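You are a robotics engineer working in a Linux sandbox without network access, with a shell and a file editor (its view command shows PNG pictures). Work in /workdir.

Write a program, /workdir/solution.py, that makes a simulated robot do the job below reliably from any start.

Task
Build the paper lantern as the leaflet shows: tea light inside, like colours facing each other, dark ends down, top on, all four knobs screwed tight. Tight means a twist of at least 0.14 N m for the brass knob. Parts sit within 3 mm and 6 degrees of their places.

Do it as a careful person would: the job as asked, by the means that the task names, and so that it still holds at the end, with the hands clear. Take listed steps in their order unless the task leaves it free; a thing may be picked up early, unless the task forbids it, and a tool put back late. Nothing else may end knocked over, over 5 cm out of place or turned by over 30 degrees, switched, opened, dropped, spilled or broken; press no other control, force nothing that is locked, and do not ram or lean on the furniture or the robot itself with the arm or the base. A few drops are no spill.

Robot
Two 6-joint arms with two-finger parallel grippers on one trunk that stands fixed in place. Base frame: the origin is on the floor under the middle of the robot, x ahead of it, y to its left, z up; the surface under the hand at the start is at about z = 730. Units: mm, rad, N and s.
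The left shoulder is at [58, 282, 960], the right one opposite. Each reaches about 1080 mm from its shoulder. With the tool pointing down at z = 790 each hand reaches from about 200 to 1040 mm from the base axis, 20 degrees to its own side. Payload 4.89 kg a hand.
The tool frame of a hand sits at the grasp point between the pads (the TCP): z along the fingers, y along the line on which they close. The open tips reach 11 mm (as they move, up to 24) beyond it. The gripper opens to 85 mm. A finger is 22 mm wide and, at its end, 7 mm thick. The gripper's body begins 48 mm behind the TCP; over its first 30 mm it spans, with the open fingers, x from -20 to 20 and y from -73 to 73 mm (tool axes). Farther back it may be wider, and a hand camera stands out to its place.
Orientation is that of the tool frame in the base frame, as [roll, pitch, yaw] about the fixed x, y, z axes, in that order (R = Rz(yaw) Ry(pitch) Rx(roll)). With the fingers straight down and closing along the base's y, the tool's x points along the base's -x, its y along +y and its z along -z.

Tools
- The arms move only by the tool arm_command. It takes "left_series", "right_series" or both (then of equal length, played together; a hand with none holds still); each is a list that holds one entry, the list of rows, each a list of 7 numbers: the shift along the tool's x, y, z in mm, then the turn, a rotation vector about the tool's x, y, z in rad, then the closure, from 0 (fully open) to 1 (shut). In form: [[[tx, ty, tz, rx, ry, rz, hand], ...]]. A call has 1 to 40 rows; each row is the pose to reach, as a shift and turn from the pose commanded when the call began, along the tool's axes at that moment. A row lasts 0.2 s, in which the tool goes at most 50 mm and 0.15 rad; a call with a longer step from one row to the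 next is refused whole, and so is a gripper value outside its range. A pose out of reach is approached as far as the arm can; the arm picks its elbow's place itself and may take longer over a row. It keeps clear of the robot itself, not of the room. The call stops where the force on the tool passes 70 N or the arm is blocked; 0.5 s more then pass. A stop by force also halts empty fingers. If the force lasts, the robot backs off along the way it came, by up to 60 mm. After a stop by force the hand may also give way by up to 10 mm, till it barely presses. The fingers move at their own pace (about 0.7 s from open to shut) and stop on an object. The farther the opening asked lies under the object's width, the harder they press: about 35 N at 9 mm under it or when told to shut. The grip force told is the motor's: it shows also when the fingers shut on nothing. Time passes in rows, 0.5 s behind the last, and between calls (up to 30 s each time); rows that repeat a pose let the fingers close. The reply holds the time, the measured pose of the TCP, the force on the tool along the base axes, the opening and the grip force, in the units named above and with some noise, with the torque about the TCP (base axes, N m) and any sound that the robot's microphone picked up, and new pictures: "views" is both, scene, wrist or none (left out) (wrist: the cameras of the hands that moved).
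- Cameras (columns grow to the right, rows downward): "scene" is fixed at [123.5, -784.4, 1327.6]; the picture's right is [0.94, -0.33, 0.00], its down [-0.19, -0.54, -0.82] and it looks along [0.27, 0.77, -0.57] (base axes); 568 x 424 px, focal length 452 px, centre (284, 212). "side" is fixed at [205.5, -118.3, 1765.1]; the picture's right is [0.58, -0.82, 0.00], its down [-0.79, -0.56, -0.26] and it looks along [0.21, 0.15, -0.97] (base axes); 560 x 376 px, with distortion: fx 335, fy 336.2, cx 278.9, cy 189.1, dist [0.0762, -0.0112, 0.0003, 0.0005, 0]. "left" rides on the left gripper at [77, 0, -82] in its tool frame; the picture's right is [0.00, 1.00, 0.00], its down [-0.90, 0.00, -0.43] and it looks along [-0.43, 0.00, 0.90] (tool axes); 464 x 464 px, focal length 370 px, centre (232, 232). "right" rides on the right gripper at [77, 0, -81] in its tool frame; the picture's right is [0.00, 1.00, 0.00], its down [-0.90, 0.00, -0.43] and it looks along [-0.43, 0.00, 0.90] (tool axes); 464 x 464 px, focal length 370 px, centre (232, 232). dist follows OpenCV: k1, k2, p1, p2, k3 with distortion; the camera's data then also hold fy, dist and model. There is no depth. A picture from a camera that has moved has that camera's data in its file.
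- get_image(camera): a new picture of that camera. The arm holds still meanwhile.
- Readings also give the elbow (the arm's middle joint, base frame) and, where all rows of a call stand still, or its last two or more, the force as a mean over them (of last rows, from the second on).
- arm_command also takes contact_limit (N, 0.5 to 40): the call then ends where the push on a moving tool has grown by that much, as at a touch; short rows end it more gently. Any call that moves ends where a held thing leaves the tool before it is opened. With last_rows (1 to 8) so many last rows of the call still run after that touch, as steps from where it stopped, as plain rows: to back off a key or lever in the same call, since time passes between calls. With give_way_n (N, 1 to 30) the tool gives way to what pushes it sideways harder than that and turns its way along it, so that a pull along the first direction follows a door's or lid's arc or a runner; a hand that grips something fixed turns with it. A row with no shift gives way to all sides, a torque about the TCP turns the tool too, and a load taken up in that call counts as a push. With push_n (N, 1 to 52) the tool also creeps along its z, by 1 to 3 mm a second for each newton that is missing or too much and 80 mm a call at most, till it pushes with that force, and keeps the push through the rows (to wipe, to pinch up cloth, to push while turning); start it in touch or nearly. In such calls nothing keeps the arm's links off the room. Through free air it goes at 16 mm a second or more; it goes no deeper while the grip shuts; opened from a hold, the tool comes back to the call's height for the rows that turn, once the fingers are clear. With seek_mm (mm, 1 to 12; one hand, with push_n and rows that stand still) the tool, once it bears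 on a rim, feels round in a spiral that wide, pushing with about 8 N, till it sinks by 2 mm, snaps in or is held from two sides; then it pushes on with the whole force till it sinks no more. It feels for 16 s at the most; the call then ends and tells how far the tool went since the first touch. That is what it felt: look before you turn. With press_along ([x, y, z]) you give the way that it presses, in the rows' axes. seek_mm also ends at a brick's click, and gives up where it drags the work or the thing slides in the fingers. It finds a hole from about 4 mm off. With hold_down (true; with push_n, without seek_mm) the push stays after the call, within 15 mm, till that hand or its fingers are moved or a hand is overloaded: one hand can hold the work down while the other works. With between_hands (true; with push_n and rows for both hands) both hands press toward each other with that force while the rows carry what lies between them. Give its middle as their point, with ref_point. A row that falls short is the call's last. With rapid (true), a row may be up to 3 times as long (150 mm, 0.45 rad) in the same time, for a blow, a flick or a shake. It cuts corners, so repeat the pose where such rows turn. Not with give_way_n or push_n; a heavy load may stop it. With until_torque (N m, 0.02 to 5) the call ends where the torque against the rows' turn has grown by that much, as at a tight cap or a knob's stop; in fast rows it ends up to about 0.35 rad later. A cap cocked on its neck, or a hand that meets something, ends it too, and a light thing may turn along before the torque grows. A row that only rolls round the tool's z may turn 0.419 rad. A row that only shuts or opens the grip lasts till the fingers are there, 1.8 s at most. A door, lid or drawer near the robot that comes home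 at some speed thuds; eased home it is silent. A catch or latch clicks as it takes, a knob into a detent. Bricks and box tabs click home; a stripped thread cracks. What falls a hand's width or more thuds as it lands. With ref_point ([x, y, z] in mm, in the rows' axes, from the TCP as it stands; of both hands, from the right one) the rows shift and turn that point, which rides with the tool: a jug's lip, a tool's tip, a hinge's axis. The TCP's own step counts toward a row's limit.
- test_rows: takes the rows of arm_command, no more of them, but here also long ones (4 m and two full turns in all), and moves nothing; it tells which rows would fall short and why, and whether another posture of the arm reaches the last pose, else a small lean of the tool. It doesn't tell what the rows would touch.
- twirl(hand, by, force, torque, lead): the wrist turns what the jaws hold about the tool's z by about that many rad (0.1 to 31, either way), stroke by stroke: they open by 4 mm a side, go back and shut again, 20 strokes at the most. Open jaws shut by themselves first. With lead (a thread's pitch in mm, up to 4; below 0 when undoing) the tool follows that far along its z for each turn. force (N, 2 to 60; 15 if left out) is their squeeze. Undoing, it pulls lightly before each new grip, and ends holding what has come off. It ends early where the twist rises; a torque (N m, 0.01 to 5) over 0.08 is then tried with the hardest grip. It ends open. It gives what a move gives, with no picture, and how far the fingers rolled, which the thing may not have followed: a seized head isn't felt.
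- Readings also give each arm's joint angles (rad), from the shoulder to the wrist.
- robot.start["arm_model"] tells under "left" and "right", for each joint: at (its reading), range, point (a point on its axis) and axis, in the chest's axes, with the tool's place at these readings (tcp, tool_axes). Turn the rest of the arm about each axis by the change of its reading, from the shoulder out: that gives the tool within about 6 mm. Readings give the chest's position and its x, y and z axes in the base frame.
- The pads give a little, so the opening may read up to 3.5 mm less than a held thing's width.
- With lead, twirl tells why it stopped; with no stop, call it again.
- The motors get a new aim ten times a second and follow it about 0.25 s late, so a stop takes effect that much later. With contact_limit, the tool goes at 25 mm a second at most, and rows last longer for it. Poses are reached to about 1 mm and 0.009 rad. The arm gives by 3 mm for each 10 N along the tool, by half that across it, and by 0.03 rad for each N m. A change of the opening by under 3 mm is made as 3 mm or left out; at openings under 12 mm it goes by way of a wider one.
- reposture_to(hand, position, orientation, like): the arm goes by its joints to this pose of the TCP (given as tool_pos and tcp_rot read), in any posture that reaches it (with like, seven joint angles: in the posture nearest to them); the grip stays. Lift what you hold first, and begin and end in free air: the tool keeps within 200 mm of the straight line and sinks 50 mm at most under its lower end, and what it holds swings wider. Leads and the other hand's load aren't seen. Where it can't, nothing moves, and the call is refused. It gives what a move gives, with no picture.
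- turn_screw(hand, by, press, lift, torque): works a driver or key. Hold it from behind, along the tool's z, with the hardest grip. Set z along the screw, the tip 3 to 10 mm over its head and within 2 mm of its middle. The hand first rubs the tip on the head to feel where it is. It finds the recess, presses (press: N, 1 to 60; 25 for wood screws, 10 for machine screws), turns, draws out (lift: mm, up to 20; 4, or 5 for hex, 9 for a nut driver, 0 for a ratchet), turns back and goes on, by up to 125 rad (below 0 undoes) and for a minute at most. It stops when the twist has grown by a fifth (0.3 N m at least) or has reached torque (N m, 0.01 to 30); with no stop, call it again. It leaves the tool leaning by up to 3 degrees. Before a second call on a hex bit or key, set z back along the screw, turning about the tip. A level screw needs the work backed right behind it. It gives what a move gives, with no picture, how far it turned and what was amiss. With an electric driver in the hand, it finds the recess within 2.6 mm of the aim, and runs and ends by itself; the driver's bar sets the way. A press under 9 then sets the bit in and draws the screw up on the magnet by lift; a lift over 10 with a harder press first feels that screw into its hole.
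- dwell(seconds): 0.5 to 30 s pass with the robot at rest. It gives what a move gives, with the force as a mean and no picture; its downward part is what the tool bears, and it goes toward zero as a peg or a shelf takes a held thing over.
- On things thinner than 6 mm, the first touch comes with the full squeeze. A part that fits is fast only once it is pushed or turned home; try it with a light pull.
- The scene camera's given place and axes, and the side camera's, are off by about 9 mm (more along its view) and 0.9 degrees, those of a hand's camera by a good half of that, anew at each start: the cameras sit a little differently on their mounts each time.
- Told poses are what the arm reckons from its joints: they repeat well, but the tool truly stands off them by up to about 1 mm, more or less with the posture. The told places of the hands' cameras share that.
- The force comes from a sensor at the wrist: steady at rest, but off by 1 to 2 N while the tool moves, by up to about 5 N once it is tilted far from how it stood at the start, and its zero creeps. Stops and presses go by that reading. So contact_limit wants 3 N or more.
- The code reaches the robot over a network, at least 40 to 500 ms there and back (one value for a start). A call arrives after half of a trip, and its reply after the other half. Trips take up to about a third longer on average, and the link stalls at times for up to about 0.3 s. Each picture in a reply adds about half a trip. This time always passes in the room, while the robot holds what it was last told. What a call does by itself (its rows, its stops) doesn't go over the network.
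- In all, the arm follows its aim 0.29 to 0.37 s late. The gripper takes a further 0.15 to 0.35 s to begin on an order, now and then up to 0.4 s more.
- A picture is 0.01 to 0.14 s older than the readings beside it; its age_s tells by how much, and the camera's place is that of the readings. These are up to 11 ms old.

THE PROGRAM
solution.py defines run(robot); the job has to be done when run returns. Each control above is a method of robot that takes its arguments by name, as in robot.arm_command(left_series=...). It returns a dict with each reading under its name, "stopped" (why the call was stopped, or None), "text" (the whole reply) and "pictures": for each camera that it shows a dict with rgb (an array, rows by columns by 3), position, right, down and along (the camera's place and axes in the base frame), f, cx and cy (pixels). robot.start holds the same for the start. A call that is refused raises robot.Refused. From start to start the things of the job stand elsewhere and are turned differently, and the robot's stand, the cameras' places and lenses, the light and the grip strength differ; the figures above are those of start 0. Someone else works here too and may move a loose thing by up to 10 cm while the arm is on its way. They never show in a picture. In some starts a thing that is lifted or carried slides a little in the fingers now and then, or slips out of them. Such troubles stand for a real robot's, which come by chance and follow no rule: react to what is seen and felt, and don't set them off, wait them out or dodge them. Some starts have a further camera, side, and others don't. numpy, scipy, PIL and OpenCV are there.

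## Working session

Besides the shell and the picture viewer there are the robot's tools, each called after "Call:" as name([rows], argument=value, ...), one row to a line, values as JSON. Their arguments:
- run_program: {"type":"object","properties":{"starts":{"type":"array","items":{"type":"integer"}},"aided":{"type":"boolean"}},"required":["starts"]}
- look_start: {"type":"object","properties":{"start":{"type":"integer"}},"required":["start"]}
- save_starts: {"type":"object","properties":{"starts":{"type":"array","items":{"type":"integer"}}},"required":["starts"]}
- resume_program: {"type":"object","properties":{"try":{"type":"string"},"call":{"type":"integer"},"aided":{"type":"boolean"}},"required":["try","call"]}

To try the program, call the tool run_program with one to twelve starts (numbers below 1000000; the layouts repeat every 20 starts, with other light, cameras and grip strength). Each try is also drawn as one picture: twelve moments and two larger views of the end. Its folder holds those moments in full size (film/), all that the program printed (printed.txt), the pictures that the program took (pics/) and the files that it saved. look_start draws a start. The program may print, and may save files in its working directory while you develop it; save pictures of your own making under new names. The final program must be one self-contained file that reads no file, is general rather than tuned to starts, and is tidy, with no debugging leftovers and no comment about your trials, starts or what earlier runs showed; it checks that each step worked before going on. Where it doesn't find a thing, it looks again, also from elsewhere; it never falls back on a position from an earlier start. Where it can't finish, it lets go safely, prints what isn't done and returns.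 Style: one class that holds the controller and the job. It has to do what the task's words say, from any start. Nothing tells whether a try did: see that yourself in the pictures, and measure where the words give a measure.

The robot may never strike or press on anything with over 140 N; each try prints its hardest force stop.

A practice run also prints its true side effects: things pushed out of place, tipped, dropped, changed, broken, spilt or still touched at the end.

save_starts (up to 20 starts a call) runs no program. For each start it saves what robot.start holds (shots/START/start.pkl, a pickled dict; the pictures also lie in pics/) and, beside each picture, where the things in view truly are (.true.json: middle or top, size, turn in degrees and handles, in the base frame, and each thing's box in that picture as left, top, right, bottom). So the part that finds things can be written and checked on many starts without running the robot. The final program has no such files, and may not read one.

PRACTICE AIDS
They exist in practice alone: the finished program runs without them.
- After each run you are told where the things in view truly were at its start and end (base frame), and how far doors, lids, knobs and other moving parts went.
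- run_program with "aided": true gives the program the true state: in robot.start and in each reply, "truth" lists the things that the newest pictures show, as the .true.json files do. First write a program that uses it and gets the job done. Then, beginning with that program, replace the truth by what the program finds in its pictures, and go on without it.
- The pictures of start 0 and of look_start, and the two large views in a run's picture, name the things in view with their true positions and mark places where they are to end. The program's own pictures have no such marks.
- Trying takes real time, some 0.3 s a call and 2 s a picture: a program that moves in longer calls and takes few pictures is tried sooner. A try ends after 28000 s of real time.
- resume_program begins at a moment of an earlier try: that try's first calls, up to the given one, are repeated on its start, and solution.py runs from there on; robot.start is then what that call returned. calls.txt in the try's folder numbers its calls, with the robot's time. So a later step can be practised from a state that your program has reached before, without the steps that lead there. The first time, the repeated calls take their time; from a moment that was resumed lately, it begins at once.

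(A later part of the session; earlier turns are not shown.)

```bash
cd /workdir && cat src/f_hunt.py src/g_plan.py
```

```text
# ------------------------------------------------------------------------ finding a fallen part

def render(shot, table, boxes):
    """For each pixel, the depth of what is known to be there, its number (0 for the table, then the
    boxes) and the axis of the face that shows."""
    eye = shot.camera[:3, 3]
    pixels = np.stack(np.indices(shot.rgb.shape[:2])[::-1], -1)
    rays = np.dstack([(pixels - shot.centre) / shot.f, np.ones(pixels.shape[:2])]) @ shot.camera[:3, :3].T
    depth = (table - eye[2]) / np.minimum(rays[..., 2], -1e-3)
    number, face = np.zeros((2, *depth.shape), np.float32)
    for k, (frame, bounds) in enumerate(boxes, 1):
        corners = project(shot, apply(frame, list(product(*bounds.T))))[:, ::-1].clip(0, depth.shape).astype(int)
        area = tuple(slice(low, high + 1) for low, high in zip(corners.min(0), corners.max(0)))
        ends = (bounds - apply(inverse(frame), eye))[:, None, None] / (rays[area] @ frame[:3, :3] + 1e-9)
        enter, leave = ends.min(0).max(-1), ends.max(0).min(-1)
        hit = (enter < leave) & (leave > 0) & (enter < depth[area])
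        depth[area][hit], number[area][hit], face[area][hit] = enter[hit], k, ends.min(0).argmax(-1)[hit]
    return depth, number, face


def evidence(shot, table, solids):
    """What a picture shows besides the known solids: its other edges, and how strange each pixel of a
    plain surface looks, from -1 to 1."""
    boxes = [(frame, bounds) for frame, blocks in [*shot.screens, *solids] for bounds in blocks]
    depth, number, face = render(shot, table, boxes)
    seams = cv2.morphologyEx(3 * number + face, cv2.MORPH_GRADIENT, np.ones((6, 6))) > 0
    edges = edge_directions(shot.image, 0.05) * ~seams
    light = shot.image[..., 0] + 15
    hue = shot.image[..., 1:] / light[..., None]
    grain = cv2.GaussianBlur(np.abs(edges), (0, 0), 2)
    strange = np.zeros(light.shape)
    for k in np.unique(number).astype(int):
        own = (number == k) & ~seams
        if own.any() and (k == 0 or 30 < np.ptp(boxes[k - 1][1], axis=0)[:2].min() < 300):
            usual = np.median(hue[own & (hue[..., 0] <= np.median(hue[own][:, 0]))], axis=0)
            signs = [(length(hue[own] - usual) - 0.12) / 0.15, (grain[own] - 0.2) / 0.2,
                     (light[own] / np.percentile(light[own], 80) - 1.15) / 0.2]
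            strange[own] = 2 * np.max(signs, axis=0).clip(0, 1) - 1
    return Record(shot=shot, depth=np.float32(depth), maps=np.float32(np.dstack([strange, edges.real, edges.imag])))


def read_off(view, maps, local):
    """The maps' values at points in the camera's frame; zero where a known thing hides them."""
    pixels = np.float32(view.shot.centre + view.shot.f * local[..., :2] / local[..., 2:])
    values = cv2.remap(np.dstack([maps, view.depth]), pixels, None, cv2.INTER_NEAREST)
    return np.moveaxis(values[..., :3], 2, 0) * (local[..., 2] < values[..., 3] + 3)


def facets(part, count=90):
    """About count points on a part's blocks, with outward normals as long as each one's share of the surface."""
    sizes = np.ptp(part.solids[0][1], axis=1)
    area, rows = 2 * np.sum(sizes * np.roll(sizes, 1, axis=1)), []
    for (low, high), axis, side in product(part.solids[0][1], range(3), (0, 1)):
        counts = np.where(np.arange(3) == axis, 1, np.ceil((high - low) * np.sqrt(count / area))).astype(int)
        shares = (np.indices(counts).reshape(3, -1).T + 0.5) / counts
        shares[:, axis] = side
        normal = np.eye(3)[axis] * (2 * side - 1) * np.prod((high - low) / counts) / (high - low)[axis] / area
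        rows.append(np.hstack([low + shares * (high - low), np.tile(normal, (len(shares), 1))]))
    return np.vstack(rows)


def likelihood(views, part, frames, blur):
    """How well each of many poses of a part covers what is strange and runs along the other edges."""
    faces = facets(part)
    rows = np.float32(np.vstack([faces, part.edges[::len(part.edges) // 70 + 1]]))
    total = 0
    for view in views:
        local = np.float32(inverse(view.shot.camera) @ frames)[:, :3].swapaxes(1, 2)
        points, ways = rows[:, :3] @ local[:, :3] + local[:, 3:], rows[:, 3:] @ local[:, :3]
        strange, real, imaginary = read_off(view, cv2.GaussianBlur(view.maps, (0, 0), blur), points)
        facing = np.maximum(-np.einsum("nki,nki->nk", ways, points) / points[..., 2], 0)
        u, v = (ways[..., k] - points[..., k] * ways[..., 2] / points[..., 2] for k in (0, 1))
        along = (real * (v * v - u * u) - imaginary * 2 * u * v) / (u * u + v * v + 1e-3)
        total += 4 * (facing * strange)[:, :len(faces)].sum(1) + np.hypot(1, blur / 1.5) * along[:, len(faces):].mean(1)
    return total / len(views)


def likely_poses(views, part, table, near, radius):
    """Unlike poses in which a part may lie near a place, the likeliest first: a swarm climbs the likelihood."""
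    random, middle = np.random.default_rng(int(views[0].depth.sum())), shift(z=part.height / 2)
    corners = apply(inverse(middle), skin(part.solids, 200))
    levers = np.array([length(np.delete(corners, k, axis=1)).max() for k in range(3)])

    def stirred(frames, size):
        steps = random.normal(0, size, (len(frames), 6)) * (random.random((len(frames), 6)) < 0.6)
        frames = frames.copy()
        frames[:, :3, :3] = frames[:, :3, :3] @ Rotation.from_rotvec(steps[:, 3:] / levers).as_matrix()
        frames[:, :3, 3] += steps[:, :3]
        frames[:, 2, 3] = np.maximum(frames[:, 2, 3], table - np.min(frames[:, 2, :3] @ corners.T, axis=1))
        return frames

    def unlike(frames, scores, cell, count):
        order = np.argsort(-scores)
        cells = np.round(np.hstack([frames[order, :3, 3], np.abs(frames[order, :3, 2]) * 36]) / cell)
        return order[np.sort(np.unique(cells, axis=0, return_index=True)[1])[:count]]

    grid = np.vstack([level_grid(near, radius, 8, table + z) for z in range(4, 190, 8)])
    odds = np.exp(8 * np.mean([read_off(view, cv2.blur(view.maps, (9, 9)), apply(inverse(view.shot.camera), grid))[0]
                               for view in views], axis=0)).ravel()
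    frames = np.tile(np.eye(4), (12000, 1, 1))
    frames[:, :3, 3] = random.choice(grid.reshape(-1, 3), len(frames), p=odds / odds.sum())
    quaternions = random.normal(size=(len(frames), 4))
    quaternions[::4, :2] = 0  # every fourth pose starts upright
    frames[:, :3, :3] = Rotation.from_quat(quaternions).as_matrix()
    frames = stirred(frames, levers.max() / 4)
    for blur, count, rounds in ((6, 1500, 15), (4, 600, 20), (2.5, 250, 30), (1.2, 100, 40)):
        scores = likelihood(views, part, frames @ inverse(middle), blur)
        kept = unlike(frames, scores, 12, count)
        frames, scores = frames[kept], scores[kept]
        for _ in range(rounds):
            tried = stirred(frames, 1.3 * blur)
            rated = likelihood(views, part, tried @ inverse(middle), blur)
            frames[rated > scores], scores = tried[rated > scores], np.maximum(rated, scores)
    return frames[unlike(frames, scores, 6, 10)] @ inverse(middle)


def paleness(shot, frame, screens):
    """How much paler a picture shows a panel toward its head, weighted by how much of it shows."""
    side = 1.3 * np.sign(apply(inverse(frame), shot.camera[:3, 3])[1])
    face = np.array([(x, side, z) for x in range(-38, 39, 4) for z in range(6, 99, 4)])
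    face = face[visible(shot, apply(frame, face), screens)]
    if len(face) < 20:
        return 0.0
    red, green, _ = sample(shot.rgb, project(shot, apply(frame, face))).T
    facing = abs(frame[:3, 1] @ unit(shot.camera[:3, 3] - frame[:3, 3]))
    return facing * np.sum((face[:, 2] - face[:, 2].mean()) * green / (red + 1)) / 1000


def head_first(shots, part, frame, screens):
    """The pose or the one turned over, whichever puts the part's head where the pictures show it."""
    def signs(frame):
        if part is PANEL:
            return sum(paleness(shot, frame, screens) for shot in shots)
        return -sum(dark_foot(shot, part, frame) for shot in shots) if part is LIGHT else frame[2, 2]

    return frame if part is TOP else max(frame, turned_over(part, frame), key=signs)


def find_fallen(shots, part, table, before, solids):
    """The fit of a part that lies anyhow among the known solids, within 200 mm of its pose before."""
    def refined(frame):
        return fit(shots, part, frame, [3, 3, 3, 0.06, 0.06, 0.15 * (part.period > 0)], 8, solids, part.height / 2)

    def merit(result):
        return likelihood(views, part, result.frame[None], 1.2)[0] + 2 * result.support

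    views = [evidence(shot, table, solids) for shot in shots]
    frames = [before, *likely_poses(views, part, table, middle_of(part, before), 200)]
    fits = sorted(map(refined, frames), key=merit)[-3:]
    best = max([*fits, *(refined(result.frame) for result in fits)], key=merit)
    best.frame, best.merit = head_first(shots, part, best.frame, solids), merit(best)
    return best


def find_again(shots, part, frame, screens):
    """The pose of a large thing that may have been moved on the table; the old one if it doesn't show."""
    shot = max(shots, key=lambda shot: len(edges_in_view(shot, part, frame)))
    hits = search(shot, part, frame[2, 3], frame[:3, 3], 120, yaw_of(frame), 0.5, 2)
    fits = [fit(shots, part, guess, [3, 3, 0, 0, 0, 0.04], 5.5, screens) for guess in [frame, *(h.frame for h in hits)]]
    best = max(fits, key=lambda result: result.count)
    return best.frame if best.support > 0.55 and best.count > 150 else frame


def table_front(shot, lantern):
    """The x of the table's front edge: the first long line before the lantern. It is nearer if none shows."""
    grid = level_grid(lantern[:2, 3] - (200, 0), 90, 2, lantern[2, 3])
    strength = cv2.dilate(edge_field(shot, grid).real.copy(), np.ones((1, 5))).mean(axis=0)
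    lines = grid[0, :-5][strength[:-5] > 0.6, 0]
    return lines.max() if len(lines) else grid[0, -1, 0]


# -------------------------------------------------------------------------- ways to take a part

SPARE = 18.0
PINCH_OPENING, TIPPING_OPENING, WALL_GAP = PANEL.width + SPARE, 40.0, 6.0


def within_wrist(tool):
    return tool[2, 2] < -0.6 and abs(hand_yaw(tool)) < 2.4


def strain(tool):
    """The cost of a tool pose for being far from straight down with the camera on the robot's side."""
    return 3 * (1 + tool[2, 2]) + abs(tool[2, 1]) + 0.13 * abs(hand_yaw(tool))


def rest_pose(part, held):
    """The tool's pose over the place on which a part stands, or else lies, that has this pose in the tool's frame."""
    if part is PANEL:
        frames = [shift(z=PANEL_SPANS[k % 2]) @ inverse(panel_edges(shift())[k]) for k in (0, 1, 3, 2)]
    else:
        frames = [shift(), *(shift(z=part.width / 2) @ spin(y=tilt) @ shift(z=-part.waist) for tilt in (1.57, -1.57))]
    return next((tool for tool in frames @ inverse(held) if tool[2, 2] < -0.65), None)


def next_grip(rest, held):
    """For a panel that stands on an edge: the grip on the middle of its head, or else on a corner nearer to it."""
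    panel = rest @ held
    if stands(panel):
        return panel @ shift(z=PANEL.grip) @ spin(y=np.pi)
    side = 1 if panel[0, 2] > -0.5 else -1
    width, height = PANEL_SPANS[::1 if abs(panel[2, 2]) < 0.5 else -1]
    return shift(side * width / 2, 0, height) @ spin(y=side * np.pi / 4) @ shift(z=-14) @ spin(y=np.pi)


def grasps(part, frame, ground):
    """Ways to take a part across its waist. A knob may also be taken anyhow, like a ball, to move it."""
    variants = [(frame, 0, False)]
    if part is POST:
        variants.append((turned_over(part, frame), 0, False))
    if part is KNOB:
        variants += [(shift(*middle_of(part, frame)) @ shift(z=-part.waist), aside, True) for aside in (0, -4, 4)]
    floor = max(ground, skin(solids_of(part, frame), 200)[:, 2].min() - 3 * (part is KNOB and not stands(frame)))
    rolls = np.arange(24) * np.pi / 12
    skews = np.abs(wrap(rolls, part.period)) if part.period else np.zeros(24)
    usable = skews < (0.55 if part is POST and not stands(frame) else 0.01)
    leans = [0] if part in (PANEL, TOP) else np.arange(-9, 10) * np.pi / 12
    for (place, aside, anyhow), (roll, skew), lean in product(variants, zip(rolls[usable], skews[usable]), leans):
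        held = spin(y=np.pi - lean) @ shift(-aside, 0, -part.waist)
        tool, rest = place @ spin(z=roll) @ inverse(held), rest_pose(part, held)
        if within_wrist(tool):
            room = min(bite_room(tool, part.width, tool[2, 3] - floor), bite_room(rest, part.width, rest[2, 3]))
            detours = 3 if anyhow else 2 if abs(lean) > 0.9 else int(lean != 0)
            cost = strain(tool) + 3 * detours + lean ** 2 / 4 + skew + abs(aside) / 8
            for bite in [room] * int(room > (-3 if part is POST else 0.5)) + [2.0] * int(room > 4 and part in (POST, KNOB)):
                yield Record(frame=place @ spin(z=roll), tool=tool @ setback(part, bite), direct=not detours,
                             cost=cost + 1.5 * (bite < room))


def pinches(frame, ground):
    """Ways to pinch an edge of a fallen panel. Where the hand can't get in line with the panel, one finger
    goes under the edge, and the panel turns with the fingers as they close."""
    corners = np.vstack([list(product(*bounds.T)) for bounds in hand_blocks(PINCH_OPENING)])
    for (k, edge), along, tilt, lean, turn, depth in product(
            enumerate(panel_edges(frame)), (0, -28, 28), (0, -0.3, 0.3, -0.6, 0.6), (0, -0.4, 0.4), (0, np.pi), (24, 12, 8)):
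        hinge = edge @ shift(along) @ spin(x=tilt)
        tips = hinge @ shift(0, -7 * tilt, 0) @ spin(y=lean) @ shift(z=-depth) @ spin(z=turn) @ spin(y=np.pi)
        tool = tips @ shift(z=-tip_depth(PINCH_OPENING))
        if within_wrist(tool) and depth * abs(tilt) < 8 and apply(tool, corners)[:, 2].min() > ground:
            cost = strain(tool) + 2 * abs(tilt) + abs(lean) + abs(along) / 80 - depth / 24 + 0.3 * min(k, 4 - k)
            yield Record(frame=hinge @ shift(-along) @ inverse(edge) @ frame, tool=tool, direct=False, cost=cost)


def tips_at(point, opening):
    """Ways to put the finger tips at a point from above."""
    for yaw, lean in product(np.arange(-9, 10) * np.pi / 12, (0, -0.45, 0.45)):
        heel = hand_down(*point, yaw, lean)
        tool = heel @ shift(FINGER_HALF_WIDTH * np.sign(lean), 0, -tip_depth(opening))
        yield Record(heel=heel, tool=tool, opening=opening, cost=strain(tool) + abs(lean))


def presses(part, frame, turn):
    """Ways to press both finger tips on a flat thing; to turn it, they have to be far apart."""
    blocks = part.solids[0][1][-1 if part is RACK else 0]
    spots = product((0, -22, 22), (-67, -22, 22, 67), [0]) if part is not PANEL else product((0, -22, 22), [0], (0, -26, 26))
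    for opening, spot in product((76, 50, 0), spots):
        point = apply(frame, blocks.mean(axis=0) + spot)
        for way in tips_at((*point[:2], apply(frame, blocks)[:, 2].max()), opening):
            tips = apply(way.heel, [(0, side * (opening / 2 + 3.5), 1) for side in (-1, 1)])
            if all(gap(frame, blocks[None], [tip]) < 2 for tip in tips):
                way.cost += length(spot) / 40 + (0.1 + turn) * (76 - opening) / 20
                yield way


def shoves(part, frame, heading, table):
    """Ways to set the shut fingers down behind a part, on the table or on a thing, to push it along heading."""
    axes = upright(*middle_of(part, frame)[:2], table, np.arctan2(heading[1], heading[0]))
    points = apply(inverse(axes), skin(solids_of(part, frame), 2))
    for aside, level in product((0, -18, 18, -36, 36), (0, BOARD_HEIGHT, BASE_HEIGHT, RACK_HEIGHT)):
        x, y, z = (points[np.abs(points[:, 1] - aside) < 14] - (0, aside, level)).T
        rear = x - np.sqrt(14 ** 2 - y ** 2)
        if len(x) > 20 and z[rear < rear.min() + 3].max() > (3 if level else 0):
            for way in tips_at(apply(axes, (rear.min() - 3, aside, level + 1)), 0):
                way.cost += abs(aside) / 15 + level / 20
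                yield way


def tipping(span, side):
    """Tool poses that tip up a flat panel and bring the fingers round its edge, and the panel's move. They are
    given in a frame at the foot of a wall that the panel touches, with x pointing away from the wall.

    The narrow side of one finger lifts the edge by friction, pushing a little all the while. The other
    finger, now lower, takes the edge over, raises it, and turns its pad to it."""
    half, tip = TIPPING_OPENING / 2, tip_depth(TIPPING_OPENING)
    first, second = (-FINGER_HALF_WIDTH, side * (half + 4.5), -tip), (-FINGER_HALF_WIDTH, -side * half, 14 - tip)

    def hand(angle, push, y, yaw, roll, contact):
        place = shift(span * np.cos(angle) - push, side * y, span * np.sin(angle))
        return place @ spin(z=-side * yaw) @ spin(x=-side * roll) @ spin(y=np.pi) @ shift(*contact)

    heights = np.arange(0, 0.34 * span, 2.0)
    angles, pushes = np.arcsin(heights / span), np.interp(heights, (0, 12, 36), (2.5, 7.3, 12.1))
    poses = [hand(angle, push, -half, 0.07, min(z / 60, 0.33), first)
             for angle, push, z in zip(angles, pushes, heights)]
    poses += [hand(angle, pushes[-1] + 0.5, half + 2, -0.07, 0.33 + 0.25 * (angle - angles[-1]), second)
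              for angle in np.linspace(angles[-1], 0.8, 9)]
    poses += [hand(0.8 + 0.15 * share, pushes[-1] + 0.5, (half + 2) * (1 - share), share * np.pi / 2,
                   min(0.45 + 0.6 * share, 0.6), second) for share in np.linspace(0.1, 1, 10)]
    move = shift(-pushes[-1]) @ spin(y=0.45 - np.pi / 2)
    edge = move @ shift(span) @ spin(y=np.pi / 2) @ spin(z=-side * np.pi / 2)
    poses += [edge @ shift(0, -side * y, z) @ spin(y=np.pi) for y, z in ((half - 1, 6), (half - 1, -10), (0, -10))]
    return np.array(poses), move


def slide_ways(frame, solids, front, back):
    """The ways in which a panel can be slid over the table from its pose, avoiding the solids as far as it can.
    Gives a function that tells the cost of the way to a level pose (x toward head or foot) and the way's moves."""
    cell, turns, middle = 5.0, 12, middle_of(PANEL, frame)
    level = frame[:3, 2] if abs(frame[2, 2]) < abs(frame[2, 0]) else np.cross(frame[:3, 0], (0, 0, 1))
    start = upright(*middle[:2], 0, np.arctan2(level[1], level[0]))
    grid, lowest = level_grid(middle, 420, cell, 0), skin(solids_of(PANEL, frame), 200)[:, 2].min()
    blocked = np.float32((grid[..., 0] < front - 18) | (grid[..., 0] > back))
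    for place, bounds in [(place, bounds) for place, blocks in solids for bounds in blocks]:
        corners = apply(place, list(product(*bounds.T)))
        hull = cv2.convexHull(np.int32((corners[:, :2] - grid[0, 0, :2]) / cell * 16))
        size = np.ptp(corners, axis=0)
        weight = 0.03 if corners[:, 2].max() < lowest + 3 else 8 if size[2] > 60 or size.max() < 40 else 1
        blocked = np.maximum(blocked, cv2.fillConvexPoly(0 * blocked, hull, weight, shift=4))
    costs = []
    for k in range(turns):
        local = apply(spin(z=-yaw_of(start) - k * np.pi / turns), level_grid((0, 0), 90, cell, 0))[..., :2]
        beyond = np.max(np.abs(local) - np.divide(PANEL_SPANS, 2), axis=-1)
        costs.append(1 + cv2.filter2D(blocked, -1, np.float32(np.exp(-np.maximum(beyond + 4, 0) / 3))).clip(0))
    costs, nodes = np.array(costs), np.arange(turns * blocked.size).reshape(turns, *blocked.shape)
    costs[:, [0, -1]] = costs[:, :, [0, -1]] = 1e6
    steps = [(0, 0, 1), (0, 1, 0), (0, 1, 1), (0, 1, -1), (1, 0, 0)]
    weights = [(costs + np.roll(costs, step, (0, 1, 2))) * cell / 2 * length(np.multiply(step, (3, 1, 1)))
               for step in steps]
    ends = np.tile(nodes.ravel(), len(steps)), np.ravel([np.roll(nodes, step, (0, 1, 2)) for step in steps])
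    origin = nodes[0, len(grid) // 2, len(grid) // 2]
    totals, before = dijkstra(sparse.csr_matrix((np.ravel(weights), ends)), False, origin, True)

    def way_to(goal):
        column, row = np.round((goal[:2, 3] - grid[0, 0, :2]) / cell).astype(int).clip(0, len(grid) - 1)
        chain = [nodes[round((yaw_of(goal) - yaw_of(start)) * turns / np.pi) % turns, row, column]]
        while chain[-1] != origin:
            chain.append(before[chain[-1]])
        ks, rows, columns = np.unravel_index(chain[::-1], nodes.shape)
        yaws = np.unwrap([*(yaw_of(start) + ks * np.pi / turns), yaw_of(goal)], period=np.pi)
        places = [*grid[rows, columns, :2], goal[:2, 3]]
        return totals[chain[0]], np.array([upright(*at, 0, yaw) for at, yaw in zip(places, yaws)]) @ inverse(start)

    return way_to


def wall_sites(frame, walls, way_to):
    """Places where a panel can lie flat before a side of one of the walls, with the ways there."""
    for wall, k, span in product(walls, range(4), PANEL_SPANS):
        half = wall.part.solids[0][1][0, 1, :2]
        side = wall.frame @ spin(z=k * np.pi / 2) @ shift(half[k % 2])
        reach = half[1 - k % 2] - 35
        for along in np.clip([apply(inverse(side), middle_of(PANEL, frame))[1], 0, -30, 30], -reach, reach):
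            foot = side @ shift(0, along)
            cost, moves = way_to(foot @ upright(WALL_GAP + span / 2, 0, 0, np.pi / 2 * (span != PANEL_HEIGHT)))
            yield Record(wall=(wall.part.name, k), foot=foot, span=span, moves=moves, cost=cost + 2 * abs(along))


def straight(way, distance):
    """Level moves in steps of 5 mm."""
    return np.array([shift(*(unit(way[:2]) * along)) for along in np.arange(0, distance + 1, 5)])


def ways_down(frame, fixed, movable, front):
    """Straight slides that take a tilted panel off what it rests on. They end at the fixed points and shove the
    movable ones as little as they can. A cost of 100 is that of staying."""
    def meeting(move, points):
        across, rise, along = apply(inverse(move @ frame @ shift(z=PANEL_HEIGHT / 2)), points).T
        beyond = np.maximum(np.abs(across) - PANEL_SPANS[1] / 2, np.abs(along) - PANEL_SPANS[0] / 2)
        return np.any((beyond < -2) & (np.abs(rise * np.sign(frame[2, 1]) - 6) < 3.5)), np.sum(beyond < 2)

    def overlap(move):
        return meeting(move, fixed)[1] + meeting(move, movable)[1]

    for k, way in enumerate(circle(1, 0, count=24)[:, :3]):
        moves = list(takewhile(lambda move: not meeting(move, fixed)[0] and middle_of(PANEL, move @ frame)[0] > front + 35,
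                               straight(way, 150)))
        shoves = np.cumsum([meeting(move, movable)[0] for move in moves])
        costs = [100 * overlap(move) / max(overlap(shift()), 1) + 12 * shoves[n] + n for n, move in enumerate(moves)]
        if len(costs) > 1:
            yield Record(number=k, moves=straight(way, 5 * np.argmin(costs[1:]) + 15), cost=min(costs[1:]))


def ways_out(part, frame, points):
    """Short straight slides that take a part away from the points, the best first."""
    ways = [straight(way, 45) for way in circle(1, 0)[:, :3]]
    return sorted(ways, key=lambda moves: -sum(gap(move @ frame, part.solids[0][1], points) for move in moves[::3]))
```

```bash
cd /workdir && sed -n 1,440p src/h_ctl.py
```

```text
# -------------------------------------------------------------------------------------- the job

class Trouble(Exception):
    """Something didn't work out; it may be tried again."""


class OutOfReach(Trouble):
    """This hand can't do it; the other one may."""


class LanternBuilder:
    """The controller of both arms, and the job. One hand works at a time; the other one is parked."""

    PARKED = {"left": hand_down(480, 450, 1080), "right": hand_down(480, -450, 1080)}
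    OUTLOOKS = [(x, y) for x in (420, 620) for y in (0, -220, 220, -420, 420)]
    HOVER = 45.0
    SLIDE = 22.0
    TRIES = 12
    HANDLINGS = 45
    TIGHT = 0.2

    def __init__(self, robot):
        self.robot = robot
        self.reply = robot.start
        self.arms = {hand: Record(hand=hand, aim=self.tool(hand), closure=0.0, table=TABLE_HEIGHT,
                                  mount=inverse(self.tool(hand)) @ camera_pose(robot.start["pictures"][hand]))
                     for hand in HANDS}
        self.arm = self.arms["right"]
        self.held = None
        self.lost = None
        self.lantern = upright(500, 0, TABLE_HEIGHT)
        self.built = [(BASE, shift())]
        self.things = []
        self.slot_colours = {}
        self.front, self.back = 0.0, np.inf
        self.uses = Counter()
        self.tried_grasps = []
        self.homes = {}

    # ---------------------------------------------------------------------------------- moving

    def tool(self, hand=None):
        hand = hand or self.arm.hand
        frame = shift(*self.reply[hand + "_tool_pos"])
        frame[:3, :3] = Rotation.from_euler("xyz", self.reply[hand + "_tcp_rot"]).as_matrix()
        return frame

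    def opening(self):
        return self.reply[self.arm.hand + "_grip_width"]

    def series(self, frames):
        changes = [inverse(self.arm.aim) @ frame for frame in frames]
        rows = [[*map(float, change[:3, 3]), *map(float, turn_of(change)), self.arm.closure] for change in changes]
        return {self.arm.hand + "_series": [rows]}

    def drive(self, *goals, step=45.0, rest=0, **options):
        """Moves the tool in straight lines through the goals. Tells whether it got to the last one."""
        frames = []
        for start, goal in zip([self.arm.aim, *goals], goals):
            change = inverse(start) @ goal
            count = int(np.ceil(max(length(change[:3, 3]) / step, length(turn_of(change)) / 0.14, 1)))
            frames += [start @ pose(change[:3, 3] * share, turn_of(change) * share)
                       for share in np.arange(1, count + 1) / count]
        frames += frames[-1:] * rest
        for first in range(0, len(frames), 40):
            chunk = frames[first:first + 40]
            self.reply = self.robot.arm_command(**self.series(chunk), **options)
            stopped = self.reply["stopped"] or ""
            arrived = not stopped and "out of reach" not in self.reply["text"]
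            # The commanded pose isn't told; in free air the measured one scatters around it.
            share = 1.0 if not arrived else 0.0 if options else 0.25
            miss = inverse(chunk[-1]) @ self.tool()
            self.arm.aim = chunk[-1] @ pose(share * miss[:3, 3], share * turn_of(miss))
            if self.held and ("left the tool" in stopped or self.opening() < self.held.part.width / 2):
                raise Trouble(f"the {self.let_go().name} slipped out of the fingers")
            if not arrived:
                return False
        return True

    def feel(self, goal, limit, step=1.0):
        """Moves gently and stops at a touch. Tells whether the way was free."""
        return self.drive(goal, step=step, contact_limit=limit)

    def grip(self, opening):
        self.arm.closure = float(np.clip(1 - opening / FULL_OPENING, 0, 1))
        self.drive(self.arm.aim, rest=2)

    def let_go(self):
        """Notes that the held part has left the hand, and where. Gives the part."""
        part, self.lost, self.held = self.held.part, self.tool() @ self.held.frame, None
        return part

    def load(self, tool):
        return solids_of(self.held.part, tool @ self.held.frame) if self.held else []

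    def scenery(self, but=None):
        """The solids of the lantern and of the loose things."""
        things = [thing for thing in self.things if thing is not but]
        return [*self.lantern_solids(), *(solid for thing in things for solid in solids_of(thing.part, thing.frame))]

    def lantern_solids(self, frame=None):
        return solids_of(assembly(self.built), self.lantern if frame is None else frame)

    def crossing_height(self, start, goal):
        """The TCP height at which the hand and its load get across between two poses, however they turn."""
        hand = np.vstack([skin([(tool, hand_blocks(self.opening())), *self.load(tool)], 60) - tool[:3, 3]
                          for tool in (start, goal)])
        points = np.vstack([skin(self.scenery(), 30), (*start[:2, 3], self.arm.table + HANDLE_HEIGHT)])
        way, offsets = (goal - start)[:2, 3], points[:, :2] - start[:2, 3]
        away = length(offsets - np.outer(np.clip(offsets @ way / (way @ way + 1e-6), 0, 1), way))
        below = away[:, None] < length(hand[:, :2]) + 30
        return np.max(points[:, 2:] - hand[:, 2], where=below, initial=0) + self.SLIDE

    def route(self, goal):
        """Up, across and down."""
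        start = self.arm.aim
        height = max(self.crossing_height(start, goal), start[2, 3], goal[2, 3])
        up, over = at_height(start, height), at_height(goal, height)
        return [up, halfway(up, over), over, goal]

    def can_reach(self, goal, *onward):
        return "every row is in reach" in self.robot.test_rows(**self.series([*self.route(goal), *onward]))["text"]

    def travel(self, goal):
        if not self.drive(*self.route(goal), rest=2) and (self.reply["stopped"] or apart(self.tool(), goal) > 15):
            raise Trouble("the arm was stopped on its way")

    def park(self):
        self.travel(self.PARKED[self.arm.hand])

    def use(self, hand):
        if hand != self.arm.hand:
            self.park()
            self.arm = self.arms[hand]
            self.lantern = at_height(self.lantern, self.arm.table)

    # ---------------------------------------------------------------------------------- seeing

    def shoot(self):
        picture = self.robot.get_image(camera=self.arm.hand)["pictures"][self.arm.hand]
        return make_shot(picture, self.tool(), self.opening(), self.arm.mount)

    def look(self, target, height, yaw=0.0, lean=CAMERA_LEAN):
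        """A picture of target with the camera this high over the table, and with the lean nearest to
        the given one that the arm reaches."""
        for change in (0, -0.2, 0.2, -0.45, 0.4, -0.7):
            distance = (self.arm.table + height - target[2]) / np.cos(lean + change - CAMERA_LEAN)
            tool = viewpoint(target, distance, yaw, lean + change)
            if self.can_reach(tool):
                self.travel(tool)
                return self.shoot()
        raise OutOfReach("the camera doesn't reach the place")

    def look_around(self, target, distance, count, but=None):
        """Pictures of target from sides as different as there is room for, from about this far."""
        self.arm.closure = 0.0
        points, screens = self.obstacles(target), self.scenery(but)
        options = []
        for more in (1, 1.3, 1.7, 2.2):
            for lean in (0, 0.45, -0.3, 0.8):
                for yaw in np.arange(-3, 4) * 0.7:
                    tool = viewpoint(target, distance * more, yaw, lean)
                    eye = apply(tool, CAMERA_PLACE)
                    cost = more + 0.4 * abs(lean) + 0.03 * abs(yaw) + 2 * hidden(eye, target[None], screens)[0]
                    options.append(Record(tool=tool, way=unit(eye - target), cost=cost))
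        shots, ways = [], []
        while options and len(shots) < count:
            option = min(options, key=lambda o: o.cost - 1.5 * min([0.7, *(length(o.way - way) for way in ways)]))
            options.remove(option)
            if clearance(option.tool, FULL_OPENING, points) > 12 and self.can_reach(option.tool):
                self.travel(option.tool)
                shots.append(self.shoot())
                ways.append(option.way)
        if len(shots) < 2:
            raise OutOfReach("the camera doesn't reach the place")
        return shots

    def outlooks(self, near):
        """Places all over this hand's part of the table, beginning with near."""
        places = sorted(self.OUTLOOKS, key=lambda place: length(np.subtract(place, near[:2])))
        return [np.array((x, y, self.arm.table)) for x, y in [near[:2], *places] if y * self.own_side() > -250]

    def survey(self, near):
        """Pictures of the table from high up."""
        if not self.held:
            self.arm.closure = 0.0
        for place in self.outlooks(near):
            with suppress(Trouble):
                yield self.look(place, 465)

    def own_side(self):
        return 1 if self.arm.hand == "left" else -1

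    def beside_lantern(self):
        return self.lantern[:3, 3] + (0, 225 * self.own_side(), 0)

    def scan(self, shot, part, z, **options):
        """The fits of a level part anywhere in a picture, the best first."""
        middle = on_plane(shot, shot.centre, z)
        return find(shot, part, z, middle, 0.65 * length(middle - shot.camera[:3, 3]), **options)

    def calibrate(self):
        """Finds the base, and from several views of it the camera's true mount and the table's height."""
        for shot in self.survey(self.lantern[:3, 3]):
            rough = find_base(shot, on_plane(shot, shot.centre, TABLE_HEIGHT), 280)
            if rough is not None:
                break
        else:
            raise Trouble("the base wasn't found")
        self.lantern, shots, frames = at_height(rough, TABLE_HEIGHT), [], []
        for yaw, lean, y, height in ((0, CAMERA_LEAN, 0, 340), (1.5, 0, 0, 312), (0, 0, 70, 312),
                                     (0, -0.3, 0, 275), (0, 0, -70, 312), (-1.5, 0, 0, 312)):
            shots.append(self.look(self.lantern[:3, 3] + (0, y, 50), height, yaw, lean))
            frames.append(find_base(shots[-1], rough[:3, 3], 35, yaw_of(rough), 0.08))
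            if frames[-1] is None:
                raise Trouble("the base was lost from view")
        mount_fix, base, supports = solve_mount(shots, frames)
        if min(supports) < 0.65:
            raise Trouble("the views of the base disagree")
        self.arm.mount, self.arm.table, self.lantern = self.arm.mount @ mount_fix, base[2, 3], base

    def sight_lantern(self, shot):
        """Refines the lantern's pose. Tells whether it is about where it was."""
        screens = self.load(shot.tool)
        whole = fit([shot], assembly(self.built), self.lantern, [3, 3, 0, 0, 0, 0.03], 8, screens)
        if whole.support < 0.5:
            return False
        screens += self.lantern_solids(whole.frame)[1:]
        self.lantern = fit([shot], BASE, whole.frame, [0.5, 0.5, 0, 0, 0, 0.006], 2.5, screens).frame
        return True

    def find_lantern(self):
        for shot in self.survey(self.lantern[:3, 3]):
            fits = self.scan(shot, assembly(self.built), self.arm.table, yaw=yaw_of(self.lantern),
                             screens=self.load(shot.tool))
            if fits and fits[0].support > 0.55:
                self.lantern = upright(*fits[0].frame[:2, 3], self.arm.table, yaw_of(fits[0].frame))
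                return
        raise Trouble("the lantern wasn't found")

    def spot_rack(self, shot):
        """The rack's pose if the picture shows it."""
        before = self.known(RACK)
        fits = self.scan(shot, FULL_RACK, self.arm.table, yaw=yaw_of(before[0].frame) if before else -np.pi / 2)
        if not fits or fits[0].support < (0.35 if before else 0.6):
            return None
        self.things = [thing for thing in self.things if thing.part is not RACK] + [loose(RACK, fits[0].frame)]
        return fits[0].frame

    def read_rack(self):
        """Finds the rack and tells its panels' colours apart, in a view that shows their like faces."""
        rack = next((rack for rack in map(self.spot_rack, self.survey(self.beside_lantern())) if rack is not None), None)
        if rack is None:
            raise Trouble("the panel rack wasn't found")
        shot = self.look(rack[:3, 3] + (0, 0, 80), 340, wrap(yaw_of(rack) + np.pi / 2, np.pi), -0.05)
        rack = self.spot_rack(shot)
        if rack is None:
            raise Trouble("the panel rack was lost from view")
        tints = np.array([panel_tint(shot, rack @ slot, solids_of(FULL_RACK, rack)) for slot in RACK_SLOTS])
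        if not np.diff(np.sort(tints))[1] > 0.03 or np.isnan(tints).any():
            raise Trouble("the panels' colours aren't clear")
        self.slot_colours = dict(enumerate(np.where(tints > np.median(tints), "orange", "pink")))
        self.note(shot, PANEL)

    def spot(self, shot, part):
        """The loose parts of one kind that a picture shows standing, or any knobs."""
        table = self.arm.table
        if part is KNOB:
            frames = [shift(*middle) @ shift(z=-KNOB.waist) for middle in brass_spots(shot, table + KNOB.waist)]
        elif part is PANEL:
            rack = self.spot_rack(shot)
            panels = [] if rack is None else [loose(PANEL, rack @ RACK_SLOTS[slot], colour)
                                              for slot, colour in self.slot_colours.items()]
            return [panel for panel in panels if settle([shot], head_of(PANEL), panel.frame).support > 0.6]
        else:
            fits = self.scan(shot, part, table + BOARD_HEIGHT * (part in (LIGHT, POST)), count=4 + 12 * (part is POST))
            frames = [result.frame for result in fits if result.support > 0.6 and result.count > 0.4 * len(part.marks)]
        things = []
        for frame in frames:
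            if part is not HOLDER:
                frame = along_ray(shot, part, frame, self.ground(frame[:3, 3]) - frame[2, 3])
            if self.in_view(shot, part, frame) and all(length((frame - t.frame)[:3, 3]) > 15 for t in things):
                things.append(loose(part, frame))
        return things

    def ground(self, point):
        """The height of the table at a point, or of the holder's board."""
        on_board = any(gap(thing.frame, HOLDER.solids[0][1], [(*point[:2], self.arm.table)]) < 2
                       for thing in self.known(HOLDER))
        return self.arm.table + BOARD_HEIGHT * on_board

    def in_view(self, shot, part, frame):
        """Whether a place is in the picture, beside the lantern and not hidden by it."""
        tall = BASE_HEIGHT if len(self.built) < 3 else WALL_HEIGHT + 30
        return visible(shot, middle_of(part, frame)[None], [(self.lantern, np.array([block(68, 68, -5, tall)]))], 15)[0]

    def note(self, shot, part):
        """Brings the list of loose things up to date for one kind of part; gives those that were seen."""
        seen = self.spot(shot, part)
        self.things = seen + [thing for thing in self.things if thing.part is not part or not (
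            self.in_view(shot, part, thing.frame) or any(length((thing.frame - s.frame)[:3, 3]) < 15 for s in seen))]
        return seen

    def note_bounds(self):
        """Notes the top, which is the farthest part, and the table's front edge."""
        if not any(self.note(shot, TOP) for shot in self.survey(self.lantern[:3, 3] + (170, 0, 0))):
            raise Trouble("the top wasn't found")
        self.back = max(self.known(TOP)[0].frame[0, 3], self.lantern[0, 3]) + 90
        self.front = table_front(self.look(self.lantern[:3, 3] - (150, 0, 0), 400, 0, 0.1), self.lantern)

    def take_stock(self):
        """Notes the holder and what stands on it and around it."""
        for shot in self.survey(self.beside_lantern()):
            for part in (HOLDER, LIGHT, POST, KNOB):
                self.note(shot, part)
            holders, posts = self.known(HOLDER), self.known(POST)
            if holders and posts:
                if apply(inverse(holders[0].frame), posts[0].frame[:3, 3])[1] < 0:
                    holders[0].frame = holders[0].frame @ spin(z=np.pi)
                return
        raise Trouble("the holder with the posts wasn't found")

    def known(self, part, colour=None):
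        things = [thing for thing in self.things if thing.part is part and thing.colour == colour]
        return sorted(things, key=lambda thing: length((thing.frame - self.lantern)[:2, 3]))

    def refresh(self, shots):
        """Follows the large things, with what stands on them, to where the pictures show them."""
        self.lantern = find_again(shots, assembly(self.built), self.lantern, ())
        for thing in [thing for thing in self.things if thing.part in LARGE]:
            before, thing.frame = thing.frame, find_again(shots, thing.part, thing.frame, self.scenery(thing))
            for rider in self.things:
                if rider.part not in LARGE and gap(before, thing.part.solids[0][1], [rider.frame[:3, 3]]) < 3:
                    rider.frame = thing.frame @ inverse(before) @ rider.frame

    def hunt(self, step, before, distance):
        """Seeks a step's part around its pose before, however it lies. Gives it with the pictures, or None."""
        part, table = step.part, self.arm.table
        self.things = [thing for thing in self.things if not thing.fallen]
        shots = self.look_around(np.append(middle_of(part, before)[:2], table + 20), distance, 4)
        self.refresh(shots)
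        self.homes = {thing.part: thing.frame for thing in self.things if thing.part in (RACK, HOLDER)} | self.homes
        room = [block(500, 900, 0, 400, (self.back + 500, 0)), block(500, 900, -5, 1, (self.front - 500, 0))]
        seen = find_fallen(shots, part, table, before, [*self.scenery(), (shift(z=table), np.array(room))])
        if seen.support < 0.63:
            return None
        self.things.append(loose(part, seen.frame, step.colour, fallen=True))
        self.lost = seen.frame
        return self.things[-1], shots

    def look_up(self, step):
        """Seeks a step's part where one was noted, and then all over. Gives it with a picture, or None."""
        survey = self.survey(self.arm.aim[:3, 3])
        for _ in range(20):
            things = self.known(step.part, step.colour)
            if not things:
                shot = next(survey, None)
                if shot is None:
                    break
                self.note(shot, step.part)
                continue
            head = apply(things[0].frame, (0, 0, step.part.height))
            self.things.remove(things[0])
            with suppress(OutOfReach):
                shot = self.look(head, max(head[2] - self.arm.table + 255, 325))
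                for thing in self.note(shot, step.part):
                    if thing.colour == step.colour and length(thing.frame[:2, 3] - head[:2]) < 25:
                        return thing, [shot]
        return None

    def locate(self, step):
        found = self.lost is not None and (self.hunt(step, self.lost, 380) or self.hunt(step, self.lost, 290))
        if not found:
            self.lost = None
            found = self.look_up(step)
        for place in self.outlooks(self.lantern[:3, 3]):
            with suppress(OutOfReach):
                found = found or self.hunt(step, shift(*place), 380)
        if not found:
            raise OutOfReach(f"no {step.part.name} was found")
        return found

    def sight_load(self, shot):
        """Measures how the part sits in the fingers, and how far it has slid down in them."""
        part, frame = self.held.part, shot.tool @ self.held.frame
        if part is PANEL:
            frame = fit([shot], part, frame, [0, 0.3, 0, 0.002, 0, 0.002], 2.5, pivot=part.waist).frame
            slide = panel_offsets(shot, frame)[1]
            frame = frame @ shift(z=-slide * (slide > 2))
        else:
            spread = [0.7, 0.4, 2, 0.005, 0.01 * (part is not LIGHT), 0.005 * (part.period > 0)]
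            fits = [fit([shot], part, shift(z=-slide) @ frame, spread, 5.5, pivot=part.waist)
                    for slide in np.arange(0, part.height / 4 + 10, 2.5)]
            frame = max(fits, key=lambda result: result.support + 0.05 * (result is fits[0])).frame
        self.held.frame = inverse(shot.tool) @ frame

    # --------------------------------------------------------------------------------- picking

    def obstacles(self, place, but=None):
        """Points on all that the hand has to keep clear of near a place. The room beyond the parts isn't known."""
        far = max(self.back - 75, place[0] + 45)
        beyond = [(far + 0.35 * z, y, self.arm.table + z) for y in range(-600, 601, 20) for z in range(0, 280, 20)]
        points = np.vstack([skin([*self.scenery(but), (shift(), STAND)], 6), beyond])
        return points[(points[:, 2] > self.ground(place) + 3) & (length(points[:, :2] - place[:2]) < 350)]

    def plan_grasp(self, thing):
        """The best way to take a part for which the hand has room and reach; None if there is none."""
        part, middle = thing.part, middle_of(thing.part, thing.frame)
        points, ground = self.obstacles(middle, thing), self.ground(middle)
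        ways = pinches(thing.frame, ground) if part is PANEL and thing.fallen else grasps(part, thing.frame, ground)

        def roomy():
            for grasp in sorted(ways, key=lambda grasp: grasp.cost):
                grasp.room = min(clearance(grasp.tool @ shift(z=-z), part.width + spare, points)
                                 for z, spare in ((0, SPARE), (0, 0), (self.HOVER, SPARE)))
                if grasp.room > 0.5:
                    yield grasp

        def drawback(grasp):
            repeats = sum(apart(grasp.tool, tool) < 12 for tool in self.tried_grasps)
            return grasp.cost + 2 * repeats - grasp.room / 12 - min(grasp.room, 6) / 4

        candidates, too_far = roomy(), []
        while batch := sorted(islice(candidates, 40), key=drawback):
            for grasp in batch:
                if sum(grasp.tool[:3, 2] @ way > 0.985 for way in too_far) < 4:
                    if self.can_reach(grasp.tool @ shift(z=-self.HOVER), grasp.tool @ shift(z=4)):
                        return grasp
                    too_far.append(grasp.tool[:3, 2])
        return None

    def close_in(self, thing, shots):
        """Measures a part, hovers over it and measures it again. Gives the way to take it, if there is one."""
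        part, screens = thing.part, self.scenery(thing)
        if part is KNOB:
            shots = self.look_around(middle_of(part, thing.frame), 150, 3, thing)
            thing.frame = knob_pose(shots, middle_of(part, thing.frame), screens)
        grasp = self.plan_grasp(thing)
```

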